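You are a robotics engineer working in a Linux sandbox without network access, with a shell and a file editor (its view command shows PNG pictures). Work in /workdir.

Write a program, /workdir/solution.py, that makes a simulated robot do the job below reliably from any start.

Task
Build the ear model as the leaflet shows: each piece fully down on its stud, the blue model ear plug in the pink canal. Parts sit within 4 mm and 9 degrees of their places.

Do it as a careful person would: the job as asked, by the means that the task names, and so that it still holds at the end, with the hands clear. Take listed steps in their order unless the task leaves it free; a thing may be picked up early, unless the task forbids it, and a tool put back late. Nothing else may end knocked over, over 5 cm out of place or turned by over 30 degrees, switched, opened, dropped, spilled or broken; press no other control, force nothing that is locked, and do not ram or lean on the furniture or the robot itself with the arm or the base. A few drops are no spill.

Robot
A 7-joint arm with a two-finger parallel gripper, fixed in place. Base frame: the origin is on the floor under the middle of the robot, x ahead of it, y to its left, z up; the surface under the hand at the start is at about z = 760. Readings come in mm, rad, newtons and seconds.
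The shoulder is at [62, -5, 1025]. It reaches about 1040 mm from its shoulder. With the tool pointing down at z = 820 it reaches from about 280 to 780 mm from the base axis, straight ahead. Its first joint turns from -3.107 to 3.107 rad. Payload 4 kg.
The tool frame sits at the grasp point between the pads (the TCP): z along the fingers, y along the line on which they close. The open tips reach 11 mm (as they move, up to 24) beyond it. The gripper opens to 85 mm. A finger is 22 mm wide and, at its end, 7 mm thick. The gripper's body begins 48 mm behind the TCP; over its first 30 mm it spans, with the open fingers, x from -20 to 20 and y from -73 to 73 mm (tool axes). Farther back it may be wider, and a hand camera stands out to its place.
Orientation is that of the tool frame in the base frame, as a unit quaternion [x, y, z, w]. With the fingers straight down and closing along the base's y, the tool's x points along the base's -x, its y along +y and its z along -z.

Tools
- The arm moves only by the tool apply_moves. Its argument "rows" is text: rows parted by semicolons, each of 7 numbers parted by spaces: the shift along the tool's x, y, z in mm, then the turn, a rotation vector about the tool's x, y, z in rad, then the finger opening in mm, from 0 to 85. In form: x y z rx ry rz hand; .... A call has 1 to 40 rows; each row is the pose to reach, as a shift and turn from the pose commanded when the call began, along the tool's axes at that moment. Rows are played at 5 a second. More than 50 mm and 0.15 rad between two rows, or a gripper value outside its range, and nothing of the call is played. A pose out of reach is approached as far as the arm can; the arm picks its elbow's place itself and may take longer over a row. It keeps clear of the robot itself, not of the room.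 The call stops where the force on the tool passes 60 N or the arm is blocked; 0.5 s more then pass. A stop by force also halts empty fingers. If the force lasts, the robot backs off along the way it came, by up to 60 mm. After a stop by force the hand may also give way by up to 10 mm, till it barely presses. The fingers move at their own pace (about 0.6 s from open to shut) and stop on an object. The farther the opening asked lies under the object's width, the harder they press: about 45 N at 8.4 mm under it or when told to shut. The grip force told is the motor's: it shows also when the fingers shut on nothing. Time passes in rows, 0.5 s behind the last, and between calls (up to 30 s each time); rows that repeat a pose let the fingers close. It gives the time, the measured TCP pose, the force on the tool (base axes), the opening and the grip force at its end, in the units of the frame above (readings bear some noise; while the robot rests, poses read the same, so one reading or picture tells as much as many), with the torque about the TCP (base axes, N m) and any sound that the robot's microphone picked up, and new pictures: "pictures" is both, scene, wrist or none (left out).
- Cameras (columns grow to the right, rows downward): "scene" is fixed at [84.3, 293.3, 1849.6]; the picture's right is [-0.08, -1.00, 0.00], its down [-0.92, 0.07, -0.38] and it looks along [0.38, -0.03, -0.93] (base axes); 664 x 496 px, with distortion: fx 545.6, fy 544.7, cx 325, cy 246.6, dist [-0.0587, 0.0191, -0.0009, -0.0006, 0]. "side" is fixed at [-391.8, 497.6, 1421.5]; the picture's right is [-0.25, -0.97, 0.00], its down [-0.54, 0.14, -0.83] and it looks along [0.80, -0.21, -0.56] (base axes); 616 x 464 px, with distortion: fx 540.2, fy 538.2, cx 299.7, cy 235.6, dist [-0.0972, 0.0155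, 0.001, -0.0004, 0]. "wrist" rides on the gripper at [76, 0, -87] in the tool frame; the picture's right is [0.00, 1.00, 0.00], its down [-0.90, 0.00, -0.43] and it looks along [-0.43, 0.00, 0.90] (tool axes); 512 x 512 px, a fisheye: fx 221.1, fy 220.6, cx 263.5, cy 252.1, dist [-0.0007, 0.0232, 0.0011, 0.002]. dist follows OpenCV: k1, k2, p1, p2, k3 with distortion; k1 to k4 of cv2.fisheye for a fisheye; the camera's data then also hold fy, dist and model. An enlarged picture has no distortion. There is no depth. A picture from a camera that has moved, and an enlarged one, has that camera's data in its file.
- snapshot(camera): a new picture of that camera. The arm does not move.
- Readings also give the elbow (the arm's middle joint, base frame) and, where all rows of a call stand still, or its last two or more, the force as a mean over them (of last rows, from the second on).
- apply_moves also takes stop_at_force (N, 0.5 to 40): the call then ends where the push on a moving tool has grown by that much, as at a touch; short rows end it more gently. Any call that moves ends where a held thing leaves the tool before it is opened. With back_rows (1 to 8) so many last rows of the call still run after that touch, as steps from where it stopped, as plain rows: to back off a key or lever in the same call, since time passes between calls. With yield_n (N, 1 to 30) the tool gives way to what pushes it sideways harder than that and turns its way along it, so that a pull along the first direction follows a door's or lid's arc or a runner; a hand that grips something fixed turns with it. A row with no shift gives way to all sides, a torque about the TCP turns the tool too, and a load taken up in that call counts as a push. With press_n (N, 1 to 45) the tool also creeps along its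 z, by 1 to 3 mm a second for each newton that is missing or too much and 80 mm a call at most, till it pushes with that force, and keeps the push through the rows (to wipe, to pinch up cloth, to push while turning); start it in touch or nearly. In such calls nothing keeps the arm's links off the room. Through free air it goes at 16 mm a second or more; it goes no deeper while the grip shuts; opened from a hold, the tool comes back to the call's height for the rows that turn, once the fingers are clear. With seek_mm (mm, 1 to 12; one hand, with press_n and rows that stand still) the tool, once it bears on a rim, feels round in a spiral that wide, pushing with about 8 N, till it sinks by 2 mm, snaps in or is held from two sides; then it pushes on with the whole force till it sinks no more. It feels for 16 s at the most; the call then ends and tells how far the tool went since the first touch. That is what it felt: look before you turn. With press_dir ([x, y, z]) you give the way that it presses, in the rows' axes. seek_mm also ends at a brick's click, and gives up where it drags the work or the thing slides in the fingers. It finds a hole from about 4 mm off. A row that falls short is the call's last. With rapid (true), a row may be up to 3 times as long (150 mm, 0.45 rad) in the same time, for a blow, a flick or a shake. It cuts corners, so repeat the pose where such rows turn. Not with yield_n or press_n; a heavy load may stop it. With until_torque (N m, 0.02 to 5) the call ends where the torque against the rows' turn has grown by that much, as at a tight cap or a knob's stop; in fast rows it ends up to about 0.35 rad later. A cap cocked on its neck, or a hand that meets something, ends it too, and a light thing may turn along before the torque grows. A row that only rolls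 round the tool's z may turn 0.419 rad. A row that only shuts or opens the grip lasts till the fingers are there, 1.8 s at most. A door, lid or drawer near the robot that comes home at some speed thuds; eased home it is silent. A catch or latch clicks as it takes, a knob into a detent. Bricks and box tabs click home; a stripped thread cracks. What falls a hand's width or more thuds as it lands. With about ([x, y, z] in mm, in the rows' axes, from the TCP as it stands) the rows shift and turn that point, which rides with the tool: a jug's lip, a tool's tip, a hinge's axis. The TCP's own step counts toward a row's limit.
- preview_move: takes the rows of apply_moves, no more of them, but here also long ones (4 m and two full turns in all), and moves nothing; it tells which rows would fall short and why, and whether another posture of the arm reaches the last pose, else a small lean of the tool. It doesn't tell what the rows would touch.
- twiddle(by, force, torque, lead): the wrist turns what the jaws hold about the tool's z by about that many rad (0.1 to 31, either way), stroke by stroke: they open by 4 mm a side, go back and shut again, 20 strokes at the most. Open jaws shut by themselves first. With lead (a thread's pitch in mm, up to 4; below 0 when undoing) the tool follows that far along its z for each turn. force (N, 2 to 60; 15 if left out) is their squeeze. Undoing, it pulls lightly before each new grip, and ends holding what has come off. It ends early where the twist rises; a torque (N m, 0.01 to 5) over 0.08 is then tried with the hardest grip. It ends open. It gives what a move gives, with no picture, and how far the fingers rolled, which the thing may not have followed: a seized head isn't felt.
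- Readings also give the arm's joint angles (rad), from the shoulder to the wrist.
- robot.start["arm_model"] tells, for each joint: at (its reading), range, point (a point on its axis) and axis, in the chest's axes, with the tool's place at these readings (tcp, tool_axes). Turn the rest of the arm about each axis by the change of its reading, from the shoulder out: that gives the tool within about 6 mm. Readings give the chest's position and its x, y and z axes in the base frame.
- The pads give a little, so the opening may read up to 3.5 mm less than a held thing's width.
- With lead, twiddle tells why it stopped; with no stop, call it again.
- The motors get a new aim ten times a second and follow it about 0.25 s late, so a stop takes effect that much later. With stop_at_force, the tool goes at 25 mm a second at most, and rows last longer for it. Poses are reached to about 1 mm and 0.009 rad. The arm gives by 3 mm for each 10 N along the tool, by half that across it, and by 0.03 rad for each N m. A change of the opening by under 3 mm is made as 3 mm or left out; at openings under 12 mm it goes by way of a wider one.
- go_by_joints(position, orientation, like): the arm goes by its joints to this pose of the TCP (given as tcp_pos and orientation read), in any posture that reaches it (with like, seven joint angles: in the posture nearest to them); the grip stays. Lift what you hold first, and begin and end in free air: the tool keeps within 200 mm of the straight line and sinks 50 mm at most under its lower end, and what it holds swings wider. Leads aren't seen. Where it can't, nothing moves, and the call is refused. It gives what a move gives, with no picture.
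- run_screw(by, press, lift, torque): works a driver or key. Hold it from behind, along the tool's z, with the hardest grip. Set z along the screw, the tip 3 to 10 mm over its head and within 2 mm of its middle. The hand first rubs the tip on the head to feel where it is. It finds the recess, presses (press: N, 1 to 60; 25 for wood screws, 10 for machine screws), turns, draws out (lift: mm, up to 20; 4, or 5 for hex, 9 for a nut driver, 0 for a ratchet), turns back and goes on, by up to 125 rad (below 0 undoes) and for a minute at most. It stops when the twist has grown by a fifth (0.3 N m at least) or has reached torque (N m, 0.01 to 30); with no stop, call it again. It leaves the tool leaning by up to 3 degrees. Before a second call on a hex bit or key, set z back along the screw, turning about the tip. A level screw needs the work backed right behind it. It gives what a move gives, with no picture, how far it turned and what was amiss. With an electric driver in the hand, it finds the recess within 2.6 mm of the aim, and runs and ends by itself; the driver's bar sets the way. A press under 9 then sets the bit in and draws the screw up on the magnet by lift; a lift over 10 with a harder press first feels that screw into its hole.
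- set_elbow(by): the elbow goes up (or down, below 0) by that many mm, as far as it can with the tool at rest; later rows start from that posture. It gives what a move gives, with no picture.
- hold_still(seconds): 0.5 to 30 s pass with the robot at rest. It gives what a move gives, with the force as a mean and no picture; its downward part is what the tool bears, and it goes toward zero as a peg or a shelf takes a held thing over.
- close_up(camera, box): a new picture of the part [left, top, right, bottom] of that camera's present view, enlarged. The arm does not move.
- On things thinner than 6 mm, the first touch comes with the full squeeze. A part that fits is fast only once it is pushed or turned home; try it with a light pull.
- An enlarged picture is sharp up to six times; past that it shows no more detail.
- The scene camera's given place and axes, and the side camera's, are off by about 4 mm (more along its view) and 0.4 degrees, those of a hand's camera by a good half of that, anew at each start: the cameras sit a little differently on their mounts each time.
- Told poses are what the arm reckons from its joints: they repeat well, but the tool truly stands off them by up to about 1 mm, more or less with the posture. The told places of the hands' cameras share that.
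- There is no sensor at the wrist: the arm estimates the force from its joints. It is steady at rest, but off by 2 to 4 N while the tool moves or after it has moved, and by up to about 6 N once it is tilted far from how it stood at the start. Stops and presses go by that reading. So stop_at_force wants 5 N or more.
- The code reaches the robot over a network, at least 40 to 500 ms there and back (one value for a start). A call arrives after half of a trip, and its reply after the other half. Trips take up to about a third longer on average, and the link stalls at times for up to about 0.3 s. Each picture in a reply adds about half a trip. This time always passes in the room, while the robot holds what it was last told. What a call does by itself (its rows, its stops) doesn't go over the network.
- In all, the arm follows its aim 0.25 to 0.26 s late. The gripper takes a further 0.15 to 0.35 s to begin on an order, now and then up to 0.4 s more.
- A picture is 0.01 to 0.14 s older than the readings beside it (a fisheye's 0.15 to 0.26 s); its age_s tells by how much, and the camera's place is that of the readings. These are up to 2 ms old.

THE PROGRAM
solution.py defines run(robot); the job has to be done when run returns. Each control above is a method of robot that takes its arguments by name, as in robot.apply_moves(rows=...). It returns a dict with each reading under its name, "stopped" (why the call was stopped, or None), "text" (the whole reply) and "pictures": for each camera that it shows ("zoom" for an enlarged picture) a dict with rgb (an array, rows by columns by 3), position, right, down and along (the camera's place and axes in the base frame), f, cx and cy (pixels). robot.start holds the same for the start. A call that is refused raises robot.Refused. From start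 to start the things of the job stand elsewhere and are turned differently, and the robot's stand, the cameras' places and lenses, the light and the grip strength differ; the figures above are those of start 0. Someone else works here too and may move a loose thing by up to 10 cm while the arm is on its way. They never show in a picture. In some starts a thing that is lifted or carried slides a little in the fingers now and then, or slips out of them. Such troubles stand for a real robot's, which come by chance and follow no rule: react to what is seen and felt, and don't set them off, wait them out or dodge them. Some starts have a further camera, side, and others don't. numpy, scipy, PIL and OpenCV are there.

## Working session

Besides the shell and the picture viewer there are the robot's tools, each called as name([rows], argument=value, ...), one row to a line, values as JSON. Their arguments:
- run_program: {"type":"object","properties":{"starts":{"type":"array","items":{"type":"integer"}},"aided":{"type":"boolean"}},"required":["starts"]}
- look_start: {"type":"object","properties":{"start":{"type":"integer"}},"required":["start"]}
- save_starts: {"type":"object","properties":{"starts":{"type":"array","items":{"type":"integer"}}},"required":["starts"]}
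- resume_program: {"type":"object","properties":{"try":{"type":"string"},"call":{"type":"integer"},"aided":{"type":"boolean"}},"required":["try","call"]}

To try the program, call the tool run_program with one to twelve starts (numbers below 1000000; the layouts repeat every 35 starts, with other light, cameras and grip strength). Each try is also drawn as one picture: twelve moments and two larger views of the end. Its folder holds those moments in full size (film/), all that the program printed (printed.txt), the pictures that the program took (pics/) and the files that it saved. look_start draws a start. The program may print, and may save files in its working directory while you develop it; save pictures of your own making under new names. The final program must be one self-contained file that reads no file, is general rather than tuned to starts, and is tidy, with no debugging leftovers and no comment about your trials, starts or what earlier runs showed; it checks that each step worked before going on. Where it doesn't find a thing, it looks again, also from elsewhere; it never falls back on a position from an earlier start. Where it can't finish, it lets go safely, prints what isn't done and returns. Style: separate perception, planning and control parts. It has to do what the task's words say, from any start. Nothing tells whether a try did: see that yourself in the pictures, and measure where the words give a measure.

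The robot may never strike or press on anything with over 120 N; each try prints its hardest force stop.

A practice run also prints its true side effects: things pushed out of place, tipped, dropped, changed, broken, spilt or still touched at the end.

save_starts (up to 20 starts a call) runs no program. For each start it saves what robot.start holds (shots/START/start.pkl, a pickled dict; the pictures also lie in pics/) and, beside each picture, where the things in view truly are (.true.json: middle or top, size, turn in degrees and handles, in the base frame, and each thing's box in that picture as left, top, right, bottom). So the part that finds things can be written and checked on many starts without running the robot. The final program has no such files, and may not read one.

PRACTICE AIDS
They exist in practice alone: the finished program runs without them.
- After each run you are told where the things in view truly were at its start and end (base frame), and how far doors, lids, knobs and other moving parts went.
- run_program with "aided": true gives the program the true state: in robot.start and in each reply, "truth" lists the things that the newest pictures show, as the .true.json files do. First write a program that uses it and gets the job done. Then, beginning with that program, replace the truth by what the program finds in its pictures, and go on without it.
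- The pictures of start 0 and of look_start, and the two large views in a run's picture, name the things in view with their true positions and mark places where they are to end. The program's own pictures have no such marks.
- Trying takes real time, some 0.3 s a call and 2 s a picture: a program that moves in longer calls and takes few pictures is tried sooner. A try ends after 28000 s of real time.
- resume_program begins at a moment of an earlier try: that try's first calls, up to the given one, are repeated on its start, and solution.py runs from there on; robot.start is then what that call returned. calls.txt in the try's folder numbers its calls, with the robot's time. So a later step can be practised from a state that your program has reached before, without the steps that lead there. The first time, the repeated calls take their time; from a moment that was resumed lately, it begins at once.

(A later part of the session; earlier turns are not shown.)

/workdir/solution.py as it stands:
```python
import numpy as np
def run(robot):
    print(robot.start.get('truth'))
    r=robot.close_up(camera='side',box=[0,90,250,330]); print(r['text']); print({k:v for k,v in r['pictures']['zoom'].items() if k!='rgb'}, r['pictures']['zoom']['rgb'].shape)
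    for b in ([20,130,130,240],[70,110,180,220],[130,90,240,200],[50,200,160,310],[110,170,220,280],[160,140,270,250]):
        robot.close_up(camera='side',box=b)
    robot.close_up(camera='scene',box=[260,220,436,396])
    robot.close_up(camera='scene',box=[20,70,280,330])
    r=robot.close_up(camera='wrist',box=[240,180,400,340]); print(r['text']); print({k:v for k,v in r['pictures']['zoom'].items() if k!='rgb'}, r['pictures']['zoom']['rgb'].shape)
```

View /workdir/tmp/a.png

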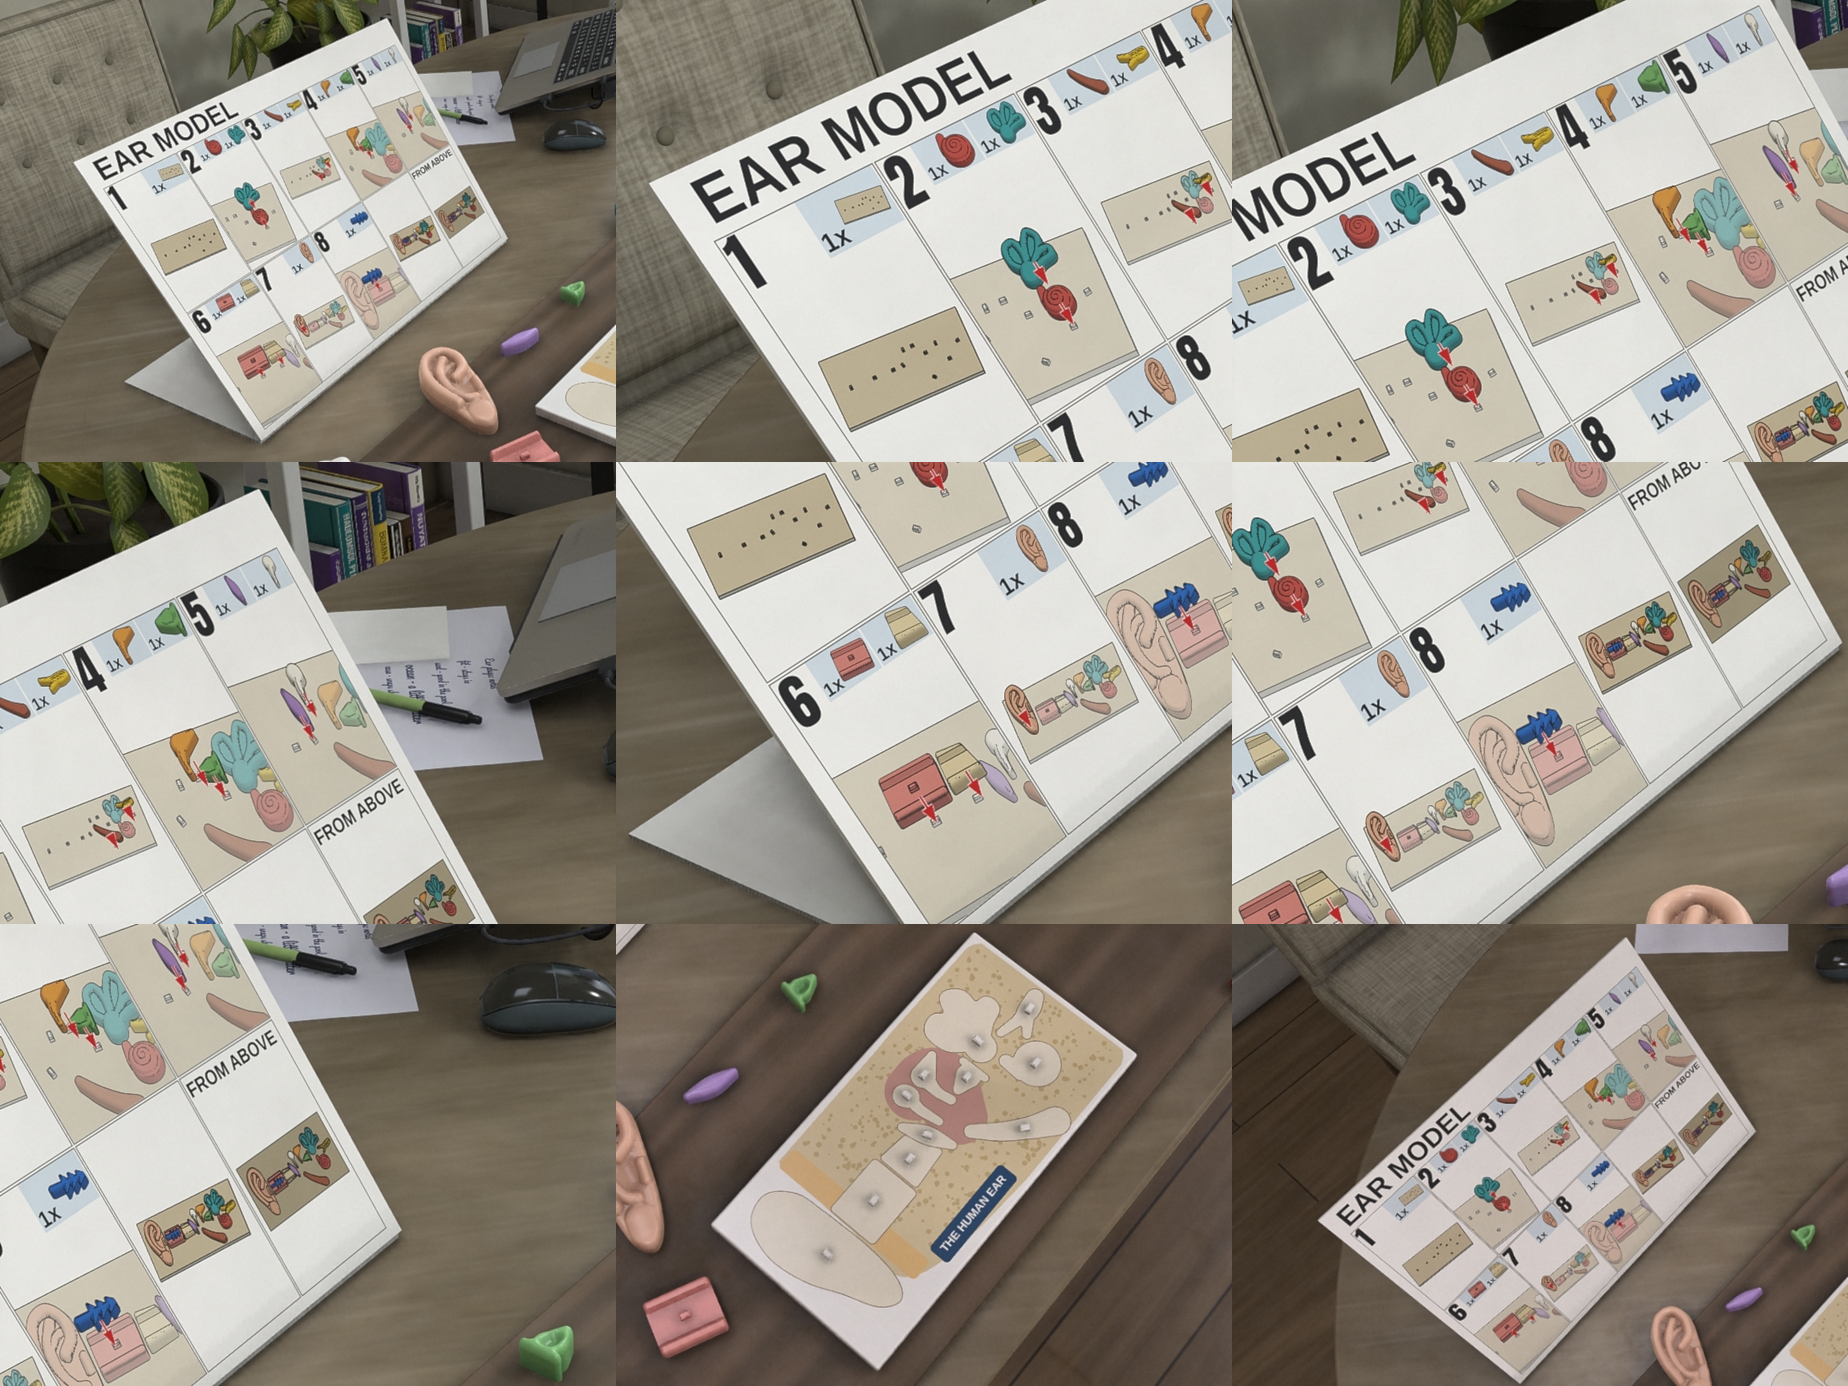

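```bash
cd /workdir; cat > tmp/lay.py <<'E'
import json,pickle,numpy as np,glob
names=set()
import cv2
img=np.full((900,1400,3),255,np.uint8)
for s in range(35):
    T={}
    for f in glob.glob(f'shots/{s}/pics/*.true.json'):
        for t in json.load(open(f))['things']:
            T[t['name']]=t
            if 'size' not in t: print(t)
    names|=set(T)
    d=pickle.load(open(f'shots/{s}/start.pkl','rb'))
    b=T.get('ear model base')
    P=[t for n,t in T.items() if 'size' in t and max(t['size'])<140 and t['centre'][2]<800]
    if s>18: print(s,len(P),'base',b['centre'],b['yaw'],'rmax',max(int(np.hypot(*t['centre'][:2])) for t in P),'rmin',min(int(np.hypot(*t['centre'][:2])) for t in P),[(n[:8],t['tilt']) for n,t in T.items() if t.get('tilt')])
    a=np.radians(b['yaw']);R=np.array([[np.cos(a),-np.sin(a)],[np.sin(a),np.cos(a)]])
    for t in P+[dict(name='ROBOT',centre=[0,0,0])]:
        q=R.T@(np.array(t['centre'][:2])-b['centre'][:2])
        cv2.putText(img,t['name'][:2],(int(700+q[0]),int(350-q[1])),0,0.4,(0,0,255) if t.get('tilt') else (0,0,0))
cv2.rectangle(img,(700-160,350-83),(700+160,350+83),(255,0,0))
cv2.rectangle(img,(700-335,350-190),(700+335,350+110),(255,0,0))
cv2.imwrite('tmp/a.png',img)
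print(names)
E
python3 tmp/lay.py
```

```text
{'name': 'camera swivel arm', 'centre': [606.0, -635.0, 1143.0], 'handles': [[609.0, -629.0, 1146.0]], 'moves': 'turns', 'axis': [0.0, 0.0, 1.0], 'pivot': [600.0, -651.0, 1131.0], 'now': -0.0, 'shut_open': [-90.0, 90.0]}
{'name': 'camera swivel arm', 'centre': [606.0, -635.0, 1143.0], 'handles': [[609.0, -629.0, 1146.0]], 'moves': 'turns', 'axis': [0.0, 0.0, 1.0], 'pivot': [600.0, -651.0, 1131.0], 'now': -0.0, 'shut_open': [-90.0, 90.0], 'box': [329, 44, 341, 51]}
{'name': 'camera swivel arm', 'centre': [606.0, -635.0, 1143.0], 'handles': [[609.0, -629.0, 1146.0]], 'moves': 'turns', 'axis': [0.0, 0.0, 1.0], 'pivot': [600.0, -651.0, 1131.0], 'now': -0.0, 'shut_open': [-90.0, 90.0]}
19 12 base [390.0, -70.0, 778.0] -90.0 rmax 661 rmin 396 [('hammer b', 94), ('balance ', 8)]
20 12 base [431.0, 262.0, 778.0] -45.0 rmax 765 rmin 467 [('narrow c', 22), ('balance ', 8), ('cochlea', 22), ('nerve', 15)]
21 12 base [340.0, -220.0, 778.0] -90.0 rmax 724 rmin 283 []
22 12 base [343.0, -274.0, 778.0] -90.0 rmax 805 rmin 326 [('narrow c', 21), ('hammer b', 12), ('cochlea', 18)]
23 12 base [395.0, 289.0, 778.0] -44.0 rmax 783 rmin 480 [('anvil bo', 28), ('mobile p', 90)]
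24 12 base [390.0, -220.0, 778.0] -90.0 rmax 788 rmin 368 [('anvil bo', 17), ('balance ', 13), ('nerve', 11), ('throat t', 6)]
25 12 base [390.0, -270.0, 778.0] -90.0 rmax 887 rmin 320 [('eardrum', 99), ('model ea', 13)]
26 13 base [467.0, 226.0, 778.0] -45.0 rmax 878 rmin 422 [('hammer b', 92)]
27 12 base [390.0, -170.0, 778.0] -90.0 rmax 790 rmin 371 [('hammer b', 14), ('balance ', 13), ('cochlea', 20)]
28 12 base [338.0, -222.0, 778.0] -90.0 rmax 770 rmin 296 [('hammer b', 94), ('balance ', 13), ('model ea', 18)]
29 12 base [390.0, -270.0, 778.0] -90.0 rmax 800 rmin 371 [('hammer b', 92)]
30 12 base [340.0, -220.0, 778.0] -90.0 rmax 734 rmin 306 [('anvil bo', 23)]
31 12 base [340.0, -170.0, 778.0] -90.0 rmax 740 rmin 354 []
32 12 base [390.0, -120.0, 778.0] -90.0 rmax 755 rmin 380 [('throat t', 7)]
33 12 base [413.0, 223.0, 778.0] -45.0 rmax 748 rmin 388 [('stirrup ', 94), ('cochlea', 15)]
34 12 base [396.0, 226.0, 778.0] -45.0 rmax 708 rmin 414 []
{'outer ear', 'balance organ', 'throat tube', 'cochlea', 'ear model leaflet', 'model ear plug', 'nerve', 'eardrum', 'ear model base', 'stirrup bone', 'table tripod', 'demonstration ear block', 'hammer bone', 'wide canal piece', 'mobile phone', 'camera swivel arm', 'anvil bone', 'pocket camera', 'narrow canal piece', 'walnut work board'}
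```

View /workdir/tmp/a.png

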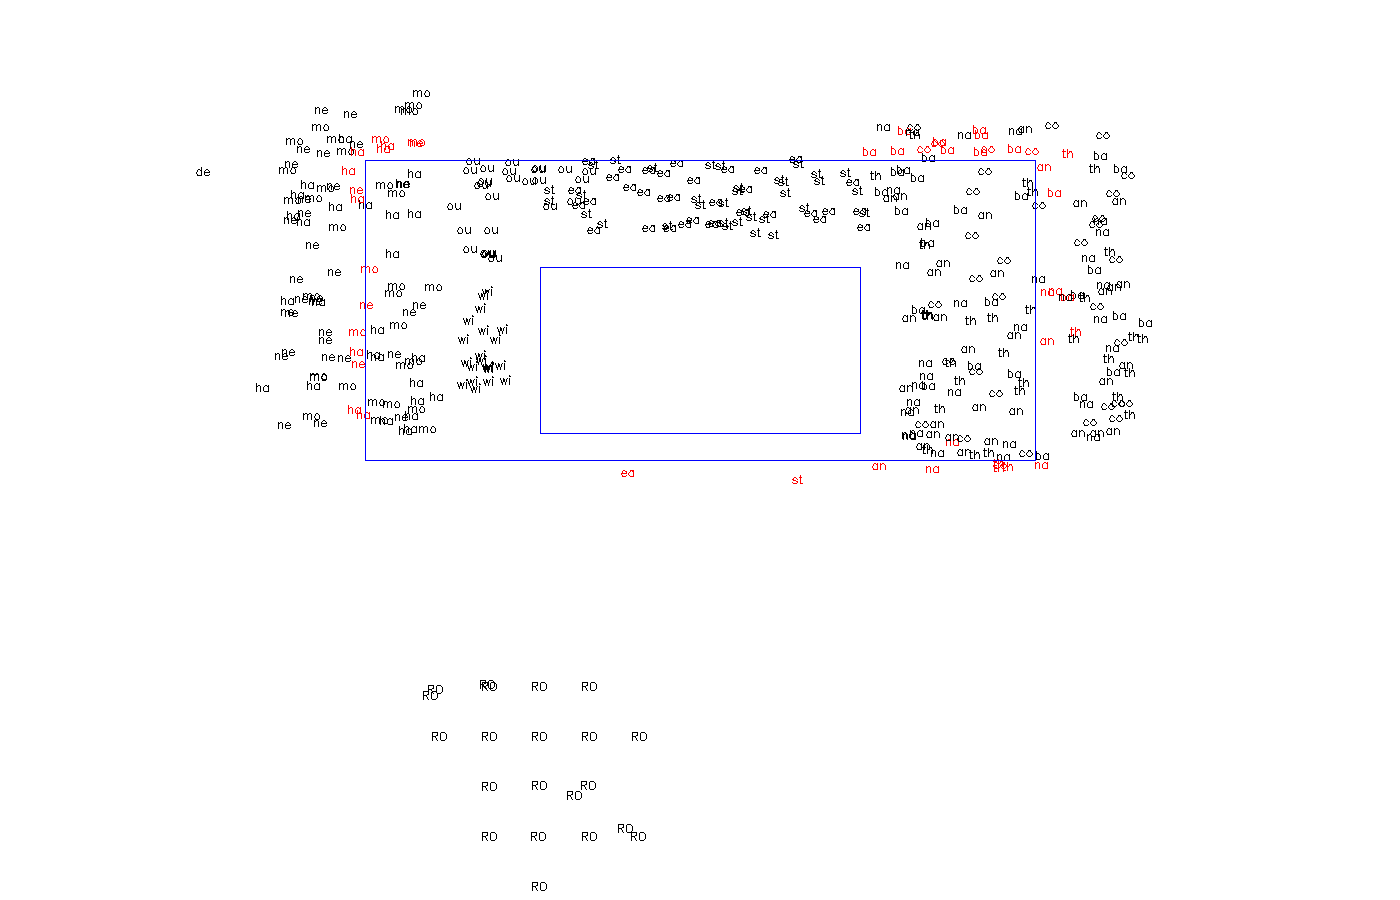

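```bash
mkdir -p /workdir/dev; cd /workdir; cat > dev/lib0.py <<'E'
import numpy as np, cv2, pickle, os, sys
from scipy.spatial.transform import Rotation as Rot

def pose(R=np.eye(3), p=(0,0,0)):
    T=np.eye(4); T[:3,:3]=R; T[:3,3]=p; return T
def rz(a): return Rot.from_rotvec([0,0,a]).as_matrix()
def ry(a): return Rot.from_rotvec([0,a,0]).as_matrix()
def rx(a): return Rot.from_rotvec([a,0,0]).as_matrix()
DOWN=np.diag([-1.,1,-1])
CAM_P=np.array([76.,0,-87]); CAM_R=np.array([[0,1,0],[-.9035,0,-.4286],[-.4286,0,.9035]]).T
def tool_of(r): return pose(Rot.from_quat(r['orientation']).as_matrix(), r['tcp_pos'])
def project(pic,P):
    Q=(np.atleast_2d(P)-pic['position'])@np.array([pic['right'],pic['down'],pic['along']]).T
    f=pic['f']; fy=pic.get('fy',f); m=pic.get('model')
    if m=='fisheye':
        r=np.hypot(Q[:,0],Q[:,1])+1e-9; t=np.arctan2(r,Q[:,2]); k=pic['dist']
        d=t*(1+k[0]*t**2+k[1]*t**4+k[2]*t**6+k[3]*t**8); x=Q[:,0]/r*d; y=Q[:,1]/r*d
    else:
        x=Q[:,0]/Q[:,2]; y=Q[:,1]/Q[:,2]
        if m:
            k1,k2,p1,p2,k3=pic['dist']; r2=x*x+y*y; g=1+k1*r2+k2*r2**2+k3*r2**3
            x,y=x*g+2*p1*x*y+p2*(r2+2*x*x), y*g+p1*(r2+2*y*y)+2*p2*x*y
    return np.c_[f*x+pic['cx'],fy*y+pic['cy']]
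class Dev:
    def __init__(s,robot):
        s.robot=robot; s.r=robot.start; s.gap=85; s.lens=dict(robot.start['pictures']['wrist']); s.log=[]
    @property
    def T(s): return tool_of(s.r)
    def rows(s,Ts,gap=None,step=45,turn=.14,hold=0):
        if gap is not None: s.gap=gap
        T0=s.T; out=[]; A=T0
        for B in Ts:
            w=Rot.from_matrix(A[:3,:3].T@B[:3,:3]).as_rotvec()
            n=max(1,int(np.ceil(max(np.linalg.norm(B[:3,3]-A[:3,3])/step,np.linalg.norm(w)/turn))))
            for i in range(1,n+1):
                C=pose(A[:3,:3]@Rot.from_rotvec(w*i/n).as_matrix(),A[:3,3]+(B[:3,3]-A[:3,3])*i/n)
                D=np.linalg.inv(T0)@C
                out.append(list(D[:3,3])+list(Rot.from_matrix(D[:3,:3]).as_rotvec())+[s.gap])
            A=B
        out+= [out[-1]]*hold
        return ';'.join(' '.join('%.4f'%v for v in r) for r in out)
    def move(s,*Ts,gap=None,step=45,turn=.14,hold=1,**k):
        s.r=s.robot.apply_moves(rows=s.rows(Ts,gap,step,turn,hold),**k)
        e=np.linalg.inv(Ts[-1])@s.T
        s.err=(np.linalg.norm(e[:3,3]),Rot.from_matrix(e[:3,:3]).magnitude())
        if s.r['stopped'] or s.err[0]>2 or s.err[1]>.02: print('move',s.r['stopped'],s.err,s.r['joint angles'])
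        return s.r
    def joints(s,T,**k):
        s.r=s.robot.go_by_joints(position=[float(v) for v in T[:3,3]],orientation=[float(v) for v in Rot.from_matrix(T[:3,:3]).as_quat()],**k); return s.r
    def wrist(s):
        T=s.T; R=T[:3,:3]@CAM_R; p=dict(s.lens); p.update(position=T[:3,3]+T[:3,:3]@CAM_P,right=R[:,0],down=R[:,1],along=R[:,2]); return p
    def zoom(s,P,rad,tag='',cam='wrist'):
        pic=s.wrist() if cam=='wrist' else s.robot.start['pictures'][cam]
        u=project(pic,P)[0]; h=pic['f']*rad/np.linalg.norm(P-pic['position'])
        H,W=pic['rgb'].shape[:2]
        box=[max(0,u[0]-h),max(0,u[1]-h),min(W,u[0]+h),min(H,u[1]+h)]
        r=s.robot.close_up(camera=cam,box=[int(round(b)) for b in box]); z=r['pictures']['zoom']
        s.log.append(dict(tag=tag,pic=z,T=s.T,cam=cam,truth=r.get('truth'),gap=s.r['finger_gap'],q=s.r['joint angles'])); return z
    def save(s,name='log.pkl'): pickle.dump(s.log,open(name,'wb'))
def truth(r): return {t['name']:t for t in r['truth']}
E
cat dev/lib0.py > solution.py; cat >> solution.py <<'E'
def run(robot):
    print(os.getcwd(), os.path.exists('/workdir/dev/lib0.py'), os.cpu_count())
    d=Dev(robot); t=truth(robot.start)
    b=t['ear model base']; yaw=np.radians(b['yaw']); B=pose(rz(yaw),b['centre'][:2]+[788])
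    R=rz(yaw+np.pi/2)@DOWN
    def camat(p,R): return pose(R,np.array(p)-R@CAM_P)
    d.move(camat(B[:3,3]+[0,0,300],R),pictures='wrist'); print(d.r['text'])
    d.zoom(B[:3,3],170,'base')
    for x in (-110,-40,30,100):
        P=(B@[x,0,0,1])[:3]
        d.move(camat(P+[0,0,220],R)); d.zoom(P,85,'base')
    for n,o in t.items():
        if n in('ear model base','walnut work board'): continue
        P=np.array(o['centre']); R=rz(np.arctan2(P[1],P[0]))@DOWN
        d.move(pose(R,P+[0,0,70])); d.zoom(P,max(o['size'])*.65,n)
    d.save()
E
```

```text
(no output)
```

run_program(starts=[9], aided=true)

```text
start 9: the program ran to its end; ended at 52 s after 34 calls; force stops 0; side effects: none; picture: runs/004_start9/film.png
truly, at the start (base frame, mm): ear model base middle [340.0, -120.0, 778.0], turned -90.0 degrees; outer ear middle [481.0, 38.0, 779.0], turned -173.0 degrees; wide canal piece middle [318.0, 98.0, 777.0], turned 0.0 degrees; narrow canal piece middle [429.0, -500.0, 769.0], turned 134.0 degrees; eardrum middle [528.0, -208.0, 776.0], turned 144.0 degrees; hammer bone middle [330.0, 211.0, 777.0], turned 41.0 degrees; anvil bone middle [241.0, -335.0, 777.0], turned 179.0 degrees; stirrup bone middle [521.0, -134.0, 776.0], turned 128.0 degrees; balance organ middle [531.0, -512.0, 770.0], turned 57.0 degrees; cochlea middle [560.0, -326.0, 772.0], turned 14.0 degrees; nerve middle [502.0, 185.0, 777.0], turned -101.0 degrees; throat tube middle [296.0, -433.0, 777.0], turned -31.0 degrees; model ear plug middle [545.0, 296.0, 769.0], turned -92.0 degrees; walnut work board middle [380.0, -120.0, 764.0], turned -90.0 degrees
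truly, at the end (base frame, mm): ear model base middle [340.0, -120.0, 778.0], turned -90.0 degrees; outer ear middle [481.0, 38.0, 779.0], turned -173.0 degrees; wide canal piece middle [318.0, 98.0, 777.0], turned 0.0 degrees; narrow canal piece middle [429.0, -500.0, 769.0], turned 134.0 degrees; eardrum middle [528.0, -208.0, 776.0], turned 144.0 degrees; hammer bone middle [330.0, 211.0, 777.0], turned 41.0 degrees; anvil bone middle [241.0, -335.0, 777.0], turned 179.0 degrees; stirrup bone middle [521.0, -134.0, 776.0], turned 128.0 degrees; balance organ middle [531.0, -512.0, 770.0], turned 57.0 degrees; cochlea middle [560.0, -326.0, 772.0], turned 14.0 degrees; nerve middle [502.0, 185.0, 777.0], turned -101.0 degrees; throat tube middle [296.0, -433.0, 777.0], turned -31.0 degrees; model ear plug middle [545.0, 296.0, 769.0], turned -92.0 degrees; demonstration ear block middle [515.0, 384.0, 781.0], turned -90.0 degrees; ear model leaflet middle [697.0, 43.0, 893.0], turned -93.0 degrees
truly, parts that move: right mouse button slides from 0 (shut) to 1 (open) mm: -0 at the start, -0 to -0 on the way, -0 at the end; ear plug case lid turns from 0 (shut) to 170 (open) degrees: 26 at the start, 26 to 26 on the way, 26 at the end; left mouse button slides from 0 (shut) to 1 (open) mm: -0 at the start, -0 to -0 on the way, -0 at the end
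/workdir/runs/004_start9 True 2
clock: 2.2
tcp_pos: [416.2, -119.2, 1001.1]
orientation: [0.0, 1.0, 0.0, -0.001]
force: [0.3, 0.1, 0.4]
torque: [0.18, -0.03, 0.08]
finger_gap: 85.3
gripper_force: 0.1
joint angles: [-0.445, 0.216, -0.147, 1.766, 0.035, 1.162, -2.854]
elbow: [138.9, -44.2, 1435.9]
joints allow a turn about the tool's z of: [0.175, -6.283]
chest position: [-0.1, -0.0, 1024.8]
chest axes: [[1.0, 0.0, 0.0], [0.0, 1.0, 0.0], [0.0, 0.0, 1.0]]
move None (np.float64(2.4269322199022554), 0.002481887993360309) [-0.621, 1.004, 0.749, 1.1, -0.646, 1.258, -2.691]
move None (np.float64(2.0024984394500613), 0.0045802273908785015) [-0.532, 0.803, 0.918, 1.648, -0.714, 1.059, -2.438]
```

```bash
cd /workdir; cat > dev/mont.py <<'E'
import cv2,numpy as np,sys,glob,pickle
def mont(ims,cols,size=None,out='/workdir/tmp/a.png',labels=None):
    size=size or (ims[0].shape[1],ims[0].shape[0])
    o=[]
    for i,m in enumerate(ims):
        if m.ndim==2: m=cv2.cvtColor(m,cv2.COLOR_GRAY2BGR)
        s=min(size[0]/m.shape[1],size[1]/m.shape[0]); m=cv2.resize(m,(int(m.shape[1]*s),int(m.shape[0]*s)),interpolation=cv2.INTER_AREA if s<1 else cv2.INTER_LINEAR)
        c=np.zeros((size[1],size[0],3),np.uint8); c[:m.shape[0],:m.shape[1]]=m
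        if labels: cv2.putText(c,str(labels[i]),(4,16),0,.5,(0,0,0),3); cv2.putText(c,str(labels[i]),(4,16),0,.5,(0,255,255),1)
        o.append(c)
    while len(o)%cols: o.append(o[0]*0)
    cv2.imwrite(out,np.vstack([np.hstack(o[i:i+cols]) for i in range(0,len(o),cols)]))
if __name__=='__main__':
    L=pickle.load(open(sys.argv[1]+'/log.pkl','rb')); a,b,c,s=map(int,sys.argv[2:6]); L=L[a:b]
    mont([l['pic']['rgb'][...,::-1] for l in L],c,(s,s),out=sys.argv[6] if len(sys.argv)>6 else '/workdir/tmp/a.png',labels=[f"{a+i} {l['tag']} {l['pic']['f']:.0f}" for i,l in enumerate(L)])
E
python3 dev/mont.py runs/004_start9 0 5 3 512; python3 dev/mont.py runs/004_start9 5 17 4 420 tmp/b.png
```

```text
(no output)
```

View /workdir/tmp/a.png

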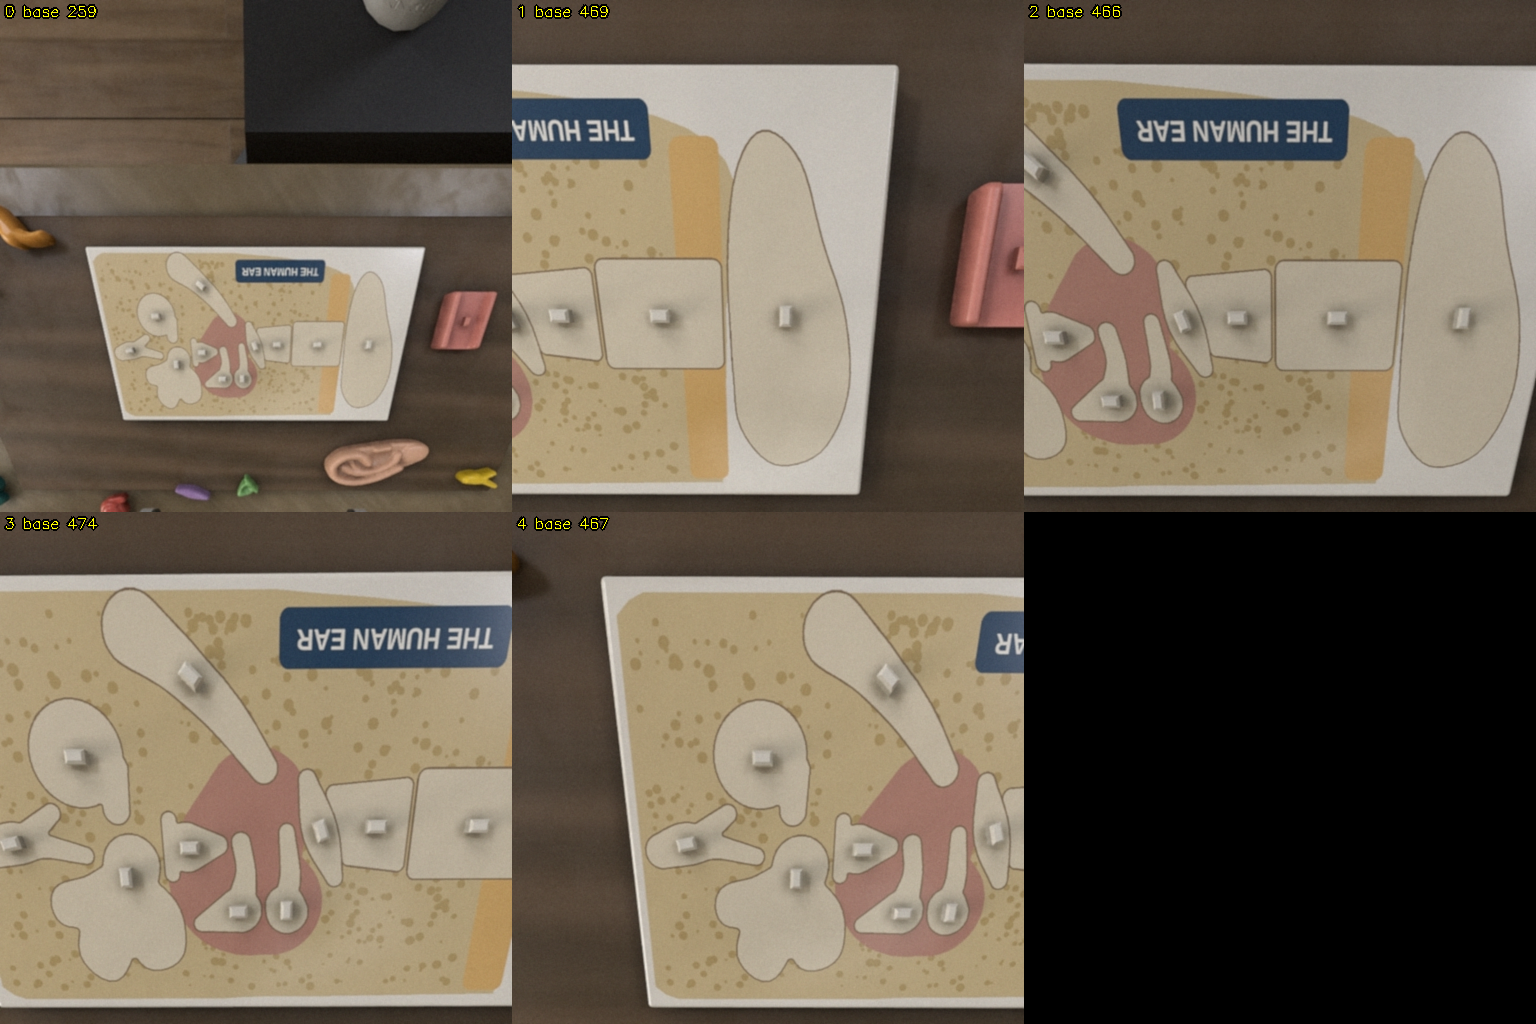

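View /workdir/tmp/b.png

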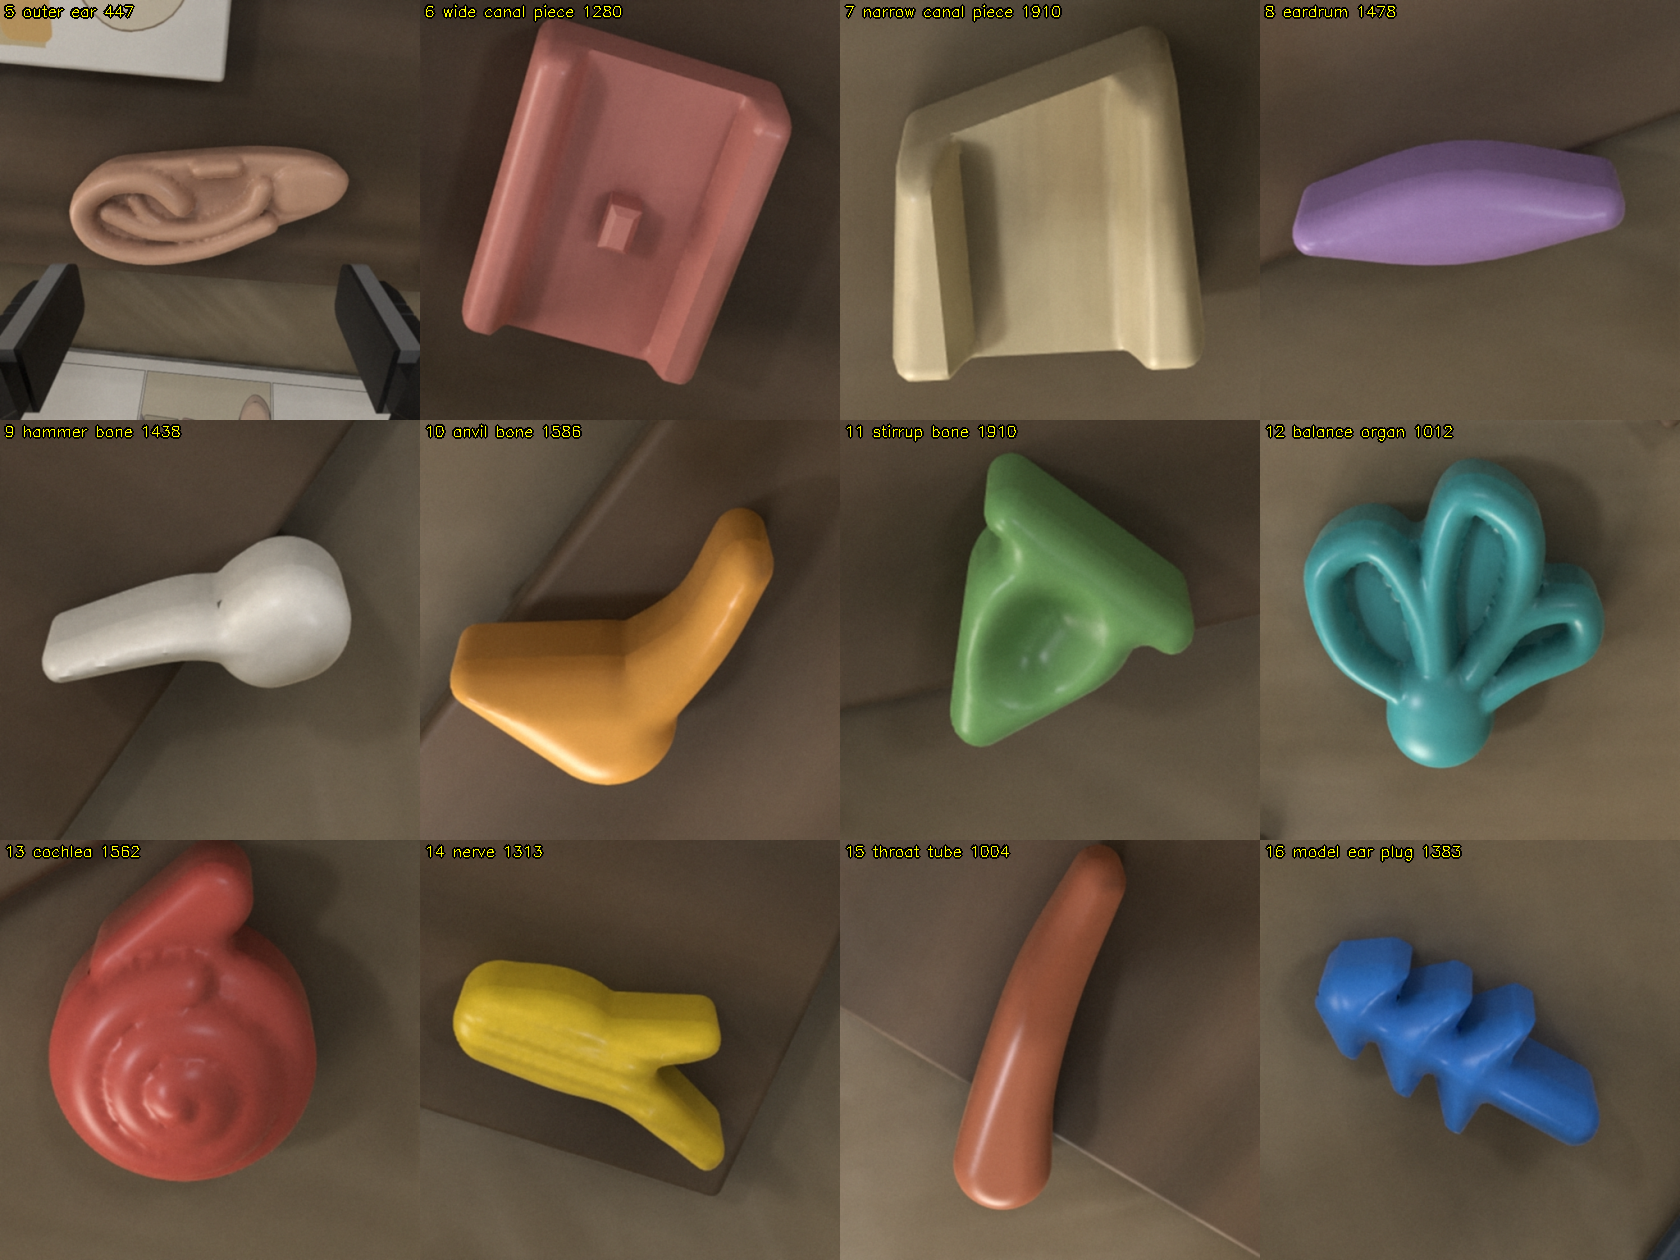

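```bash
cd /workdir; cat > solution.py <<'E'
import sys; sys.path.insert(0,'/workdir/dev')
from lib0 import *
def run(robot):
    d=Dev(robot); t=truth(robot.start)
    b=t['ear model base']; yaw=np.radians(b['yaw']); B=pose(rz(yaw),b['centre'][:2]+[788])
    def aim(P,az,tilt,dist,off=0):
        R=rz(az)@ry(tilt)@DOWN
        v=R@ry(-off)@np.array([0,0,1.])
        return pose(R,np.array(P)-dist*v-R@CAM_P)
    def goto(T):
        A=d.T; top=max(A[2,3],T[2,3],900)
        A2=A.copy(); A2[2,3]=top; T2=T.copy(); T2[2,3]=top
        if Rot.from_matrix(A[:3,:3].T@T[:3,:3]).magnitude()<1.0 and abs(d.r['joint angles'][6])<1.9:
            d.move(T,hold=2)
        else:
            d.move(A2)
            T2[2,3]+=50
            try: d.joints(T2)
            except robot.Refused as e: print('refused',e); return False
            d.move(T,hold=2)
        return d.err[0]<5
    for az in (0,-60,-120,180,120,60):
        for tilt,off in ((0,.2),(-.4,.1)) if az in(0,-120,120) else ((0,.2),):
            P=(B@[30,0,0,1])[:3]
            if goto(aim(P,np.radians(az),tilt,230,off)): d.zoom(P,120,'base')
    for x in (-125,-65,0,60,120):
        for y in (-42,42):
            P=(B@[x,y,0,1])[:3]
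            if goto(aim(P,np.pi,0,170,0.1)): d.zoom(P,50,'map')
    d.save()
E
```

```text
(no output)
```

run_program(starts=[14], aided=true)

```text
start 14: the program ran to its end; ended at 78 s after 54 calls; force stops 0; side effects: none; picture: runs/005_start14/film.png
truly, at the start (base frame, mm): ear model base middle [390.0, -120.0, 778.0], turned -90.0 degrees; outer ear middle [556.0, 103.0, 779.0], turned 89.0 degrees; wide canal piece middle [381.0, 106.0, 777.0], turned -72.0 degrees; narrow canal piece middle [304.0, -328.0, 777.0], turned 5.0 degrees; eardrum middle [523.0, -182.0, 776.0], turned -144.0 degrees; hammer bone middle [407.0, 211.0, 777.0], turned 133.0 degrees; anvil bone middle [534.0, -492.0, 769.0], turned -2.0 degrees; stirrup bone middle [572.0, -124.0, 776.0], turned 0.0 degrees; balance organ middle [526.0, -313.0, 778.0], turned -72.0 degrees; cochlea middle [344.0, -408.0, 780.0], turned 177.0 degrees; nerve middle [397.0, 263.0, 769.0], turned 176.0 degrees; throat tube middle [364.0, -543.0, 769.0], turned 155.0 degrees; model ear plug middle [538.0, 277.0, 769.0], turned -114.0 degrees; walnut work board middle [430.0, -120.0, 764.0], turned -90.0 degrees
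truly, at the end (base frame, mm): ear model base middle [390.0, -120.0, 778.0], turned -90.0 degrees; outer ear middle [556.0, 103.0, 779.0], turned 89.0 degrees; wide canal piece middle [381.0, 106.0, 777.0], turned -72.0 degrees; narrow canal piece middle [304.0, -328.0, 777.0], turned 5.0 degrees; eardrum middle [523.0, -182.0, 776.0], turned -144.0 degrees; hammer bone middle [407.0, 211.0, 777.0], turned 133.0 degrees; anvil bone middle [534.0, -492.0, 769.0], turned -2.0 degrees; stirrup bone middle [572.0, -124.0, 776.0], turned 0.0 degrees; balance organ middle [526.0, -313.0, 778.0], turned -72.0 degrees; cochlea middle [344.0, -408.0, 780.0], turned 177.0 degrees; nerve middle [397.0, 263.0, 769.0], turned 176.0 degrees; throat tube middle [364.0, -543.0, 769.0], turned 155.0 degrees; model ear plug middle [538.0, 277.0, 769.0], turned -114.0 degrees; walnut work board middle [430.0, -120.0, 764.0], turned -90.0 degrees
```

```bash
cd /workdir; cat runs/005_start14/printed.txt; cat > dev/ortho.py <<'E'
import sys; sys.path.insert(0,'/workdir/dev')
from lib0 import *
from mont import mont
def ortho(pic,B,x0,x1,y0,y1,res,z=0):
    xs=np.arange(x0,x1,res); ys=np.arange(y1,y0,-res)
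    X,Y=np.meshgrid(xs,ys); P=np.c_[X.ravel(),Y.ravel(),np.full(X.size,z)]@B[:3,:3].T+B[:3,3]
    u=project(pic,P).reshape(*X.shape,2).astype(np.float32)
    return cv2.remap(pic['rgb'],u[...,0],u[...,1],cv2.INTER_CUBIC)
if __name__=='__main__':
    L=pickle.load(open('runs/005_start14/log.pkl','rb'))
    B=pose(rz(-np.pi/2),[390,-120,788])
    for l in L:
        p=l['pic']; T=l['T']; print(l['tag'],np.round(T[:3,:3].T@(p['position']-T[:3,3]),2),np.round(T[:3,:3].T@p['along'],4),np.round(l['q'],2))
    mont([ortho(l['pic'],B,-170,170,-95,95,1)[...,::-1] for l in L],4)
E
python3 dev/ortho.py
```

```text
base [ 74.82  -0.4  -87.55] [-4.298e-01 -1.000e-04  9.030e-01] [ 0.1   0.38  0.67  1.89 -0.28  0.97 -2.45]
base [ 74.43  -0.46 -87.35] [-4.290e-01  1.000e-04  9.032e-01] [-0.27  0.06  0.39  2.29 -0.53  0.53 -2.06]
base [ 75.01   0.6  -87.85] [-0.4311 -0.0018  0.9024] [-1.06  0.45 -0.82  1.86  0.4   1.    2.17]
base [ 75.93   0.94 -87.81] [-4.315e-01 -2.000e-04  9.021e-01] [-0.66  0.28 -0.18  1.96  0.06  0.9   1.5 ]
base [ 75.45   0.87 -87.61] [-4.319e-01  1.000e-04  9.019e-01] [-0.09  0.36  0.01  1.88  0.4   1.1   0.94]
base [ 76.6   0.4 -87.8] [-4.309e-01  2.000e-04  9.024e-01] [-0.31  0.22  0.19  2.04 -0.05  0.89  0.53]
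base [ 76.98  -0.8  -87.7 ] [-4.301e-01  5.000e-04  9.028e-01] [-0.01  0.23  0.44  2.04 -0.13  0.9  -0.52]
base [ 76.33  -0.77 -87.91] [-4.297e-01  8.000e-04  9.030e-01] [-0.32  0.53  0.41  1.63 -0.34  1.42 -0.21]
base [ 75.74  -0.83 -87.73] [-4.298e-01  7.000e-04  9.029e-01] [ 0.28  0.35  0.82  1.97 -0.31  0.96 -1.4 ]
map [ 76.35   0.32 -88.11] [-4.311e-01  9.000e-04  9.023e-01] [ 1.02  0.23  1.19  2.45 -0.35  0.64  0.44]
map [ 76.45   0.42 -88.01] [-4.310e-01  5.000e-04  9.024e-01] [ 0.79  0.42  1.01  2.21 -0.51  0.77  0.57]
map [ 76.53   0.51 -87.74] [-0.4305  0.0012  0.9026] [ 0.72  0.23  1.15  2.44 -0.37  0.64  0.73]
map [ 76.45   0.34 -87.91] [-0.4299  0.001   0.9029] [ 0.6   0.43  1.02  2.2  -0.52  0.78  0.76]
map [ 76.75   0.52 -87.49] [-4.321e-01  7.000e-04  9.018e-01] [ 0.41  0.29  1.1   2.37 -0.43  0.68  1.01]
map [ 76.38   0.47 -87.85] [-0.4305  0.0014  0.9025] [ 0.35  0.45  0.97  2.15 -0.53  0.8   0.96]
map [ 76.87   0.31 -87.96] [-0.43    0.001   0.9028] [ 0.14  0.36  1.03  2.28 -0.46  0.73  1.21]
map [ 76.5    0.73 -87.61] [-0.4311  0.0017  0.9023] [ 0.17  0.51  0.96  2.07 -0.56  0.85  1.12]
map [ 76.62   0.36 -88.05] [-4.303e-01  1.000e-04  9.027e-01] [-0.08  0.44  0.97  2.16 -0.52  0.78  1.39]
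map [ 76.4    0.45 -87.7 ] [-4.306e-01  1.000e-04  9.026e-01] [-0.01  0.56  0.93  1.97 -0.58  0.9   1.24]
```

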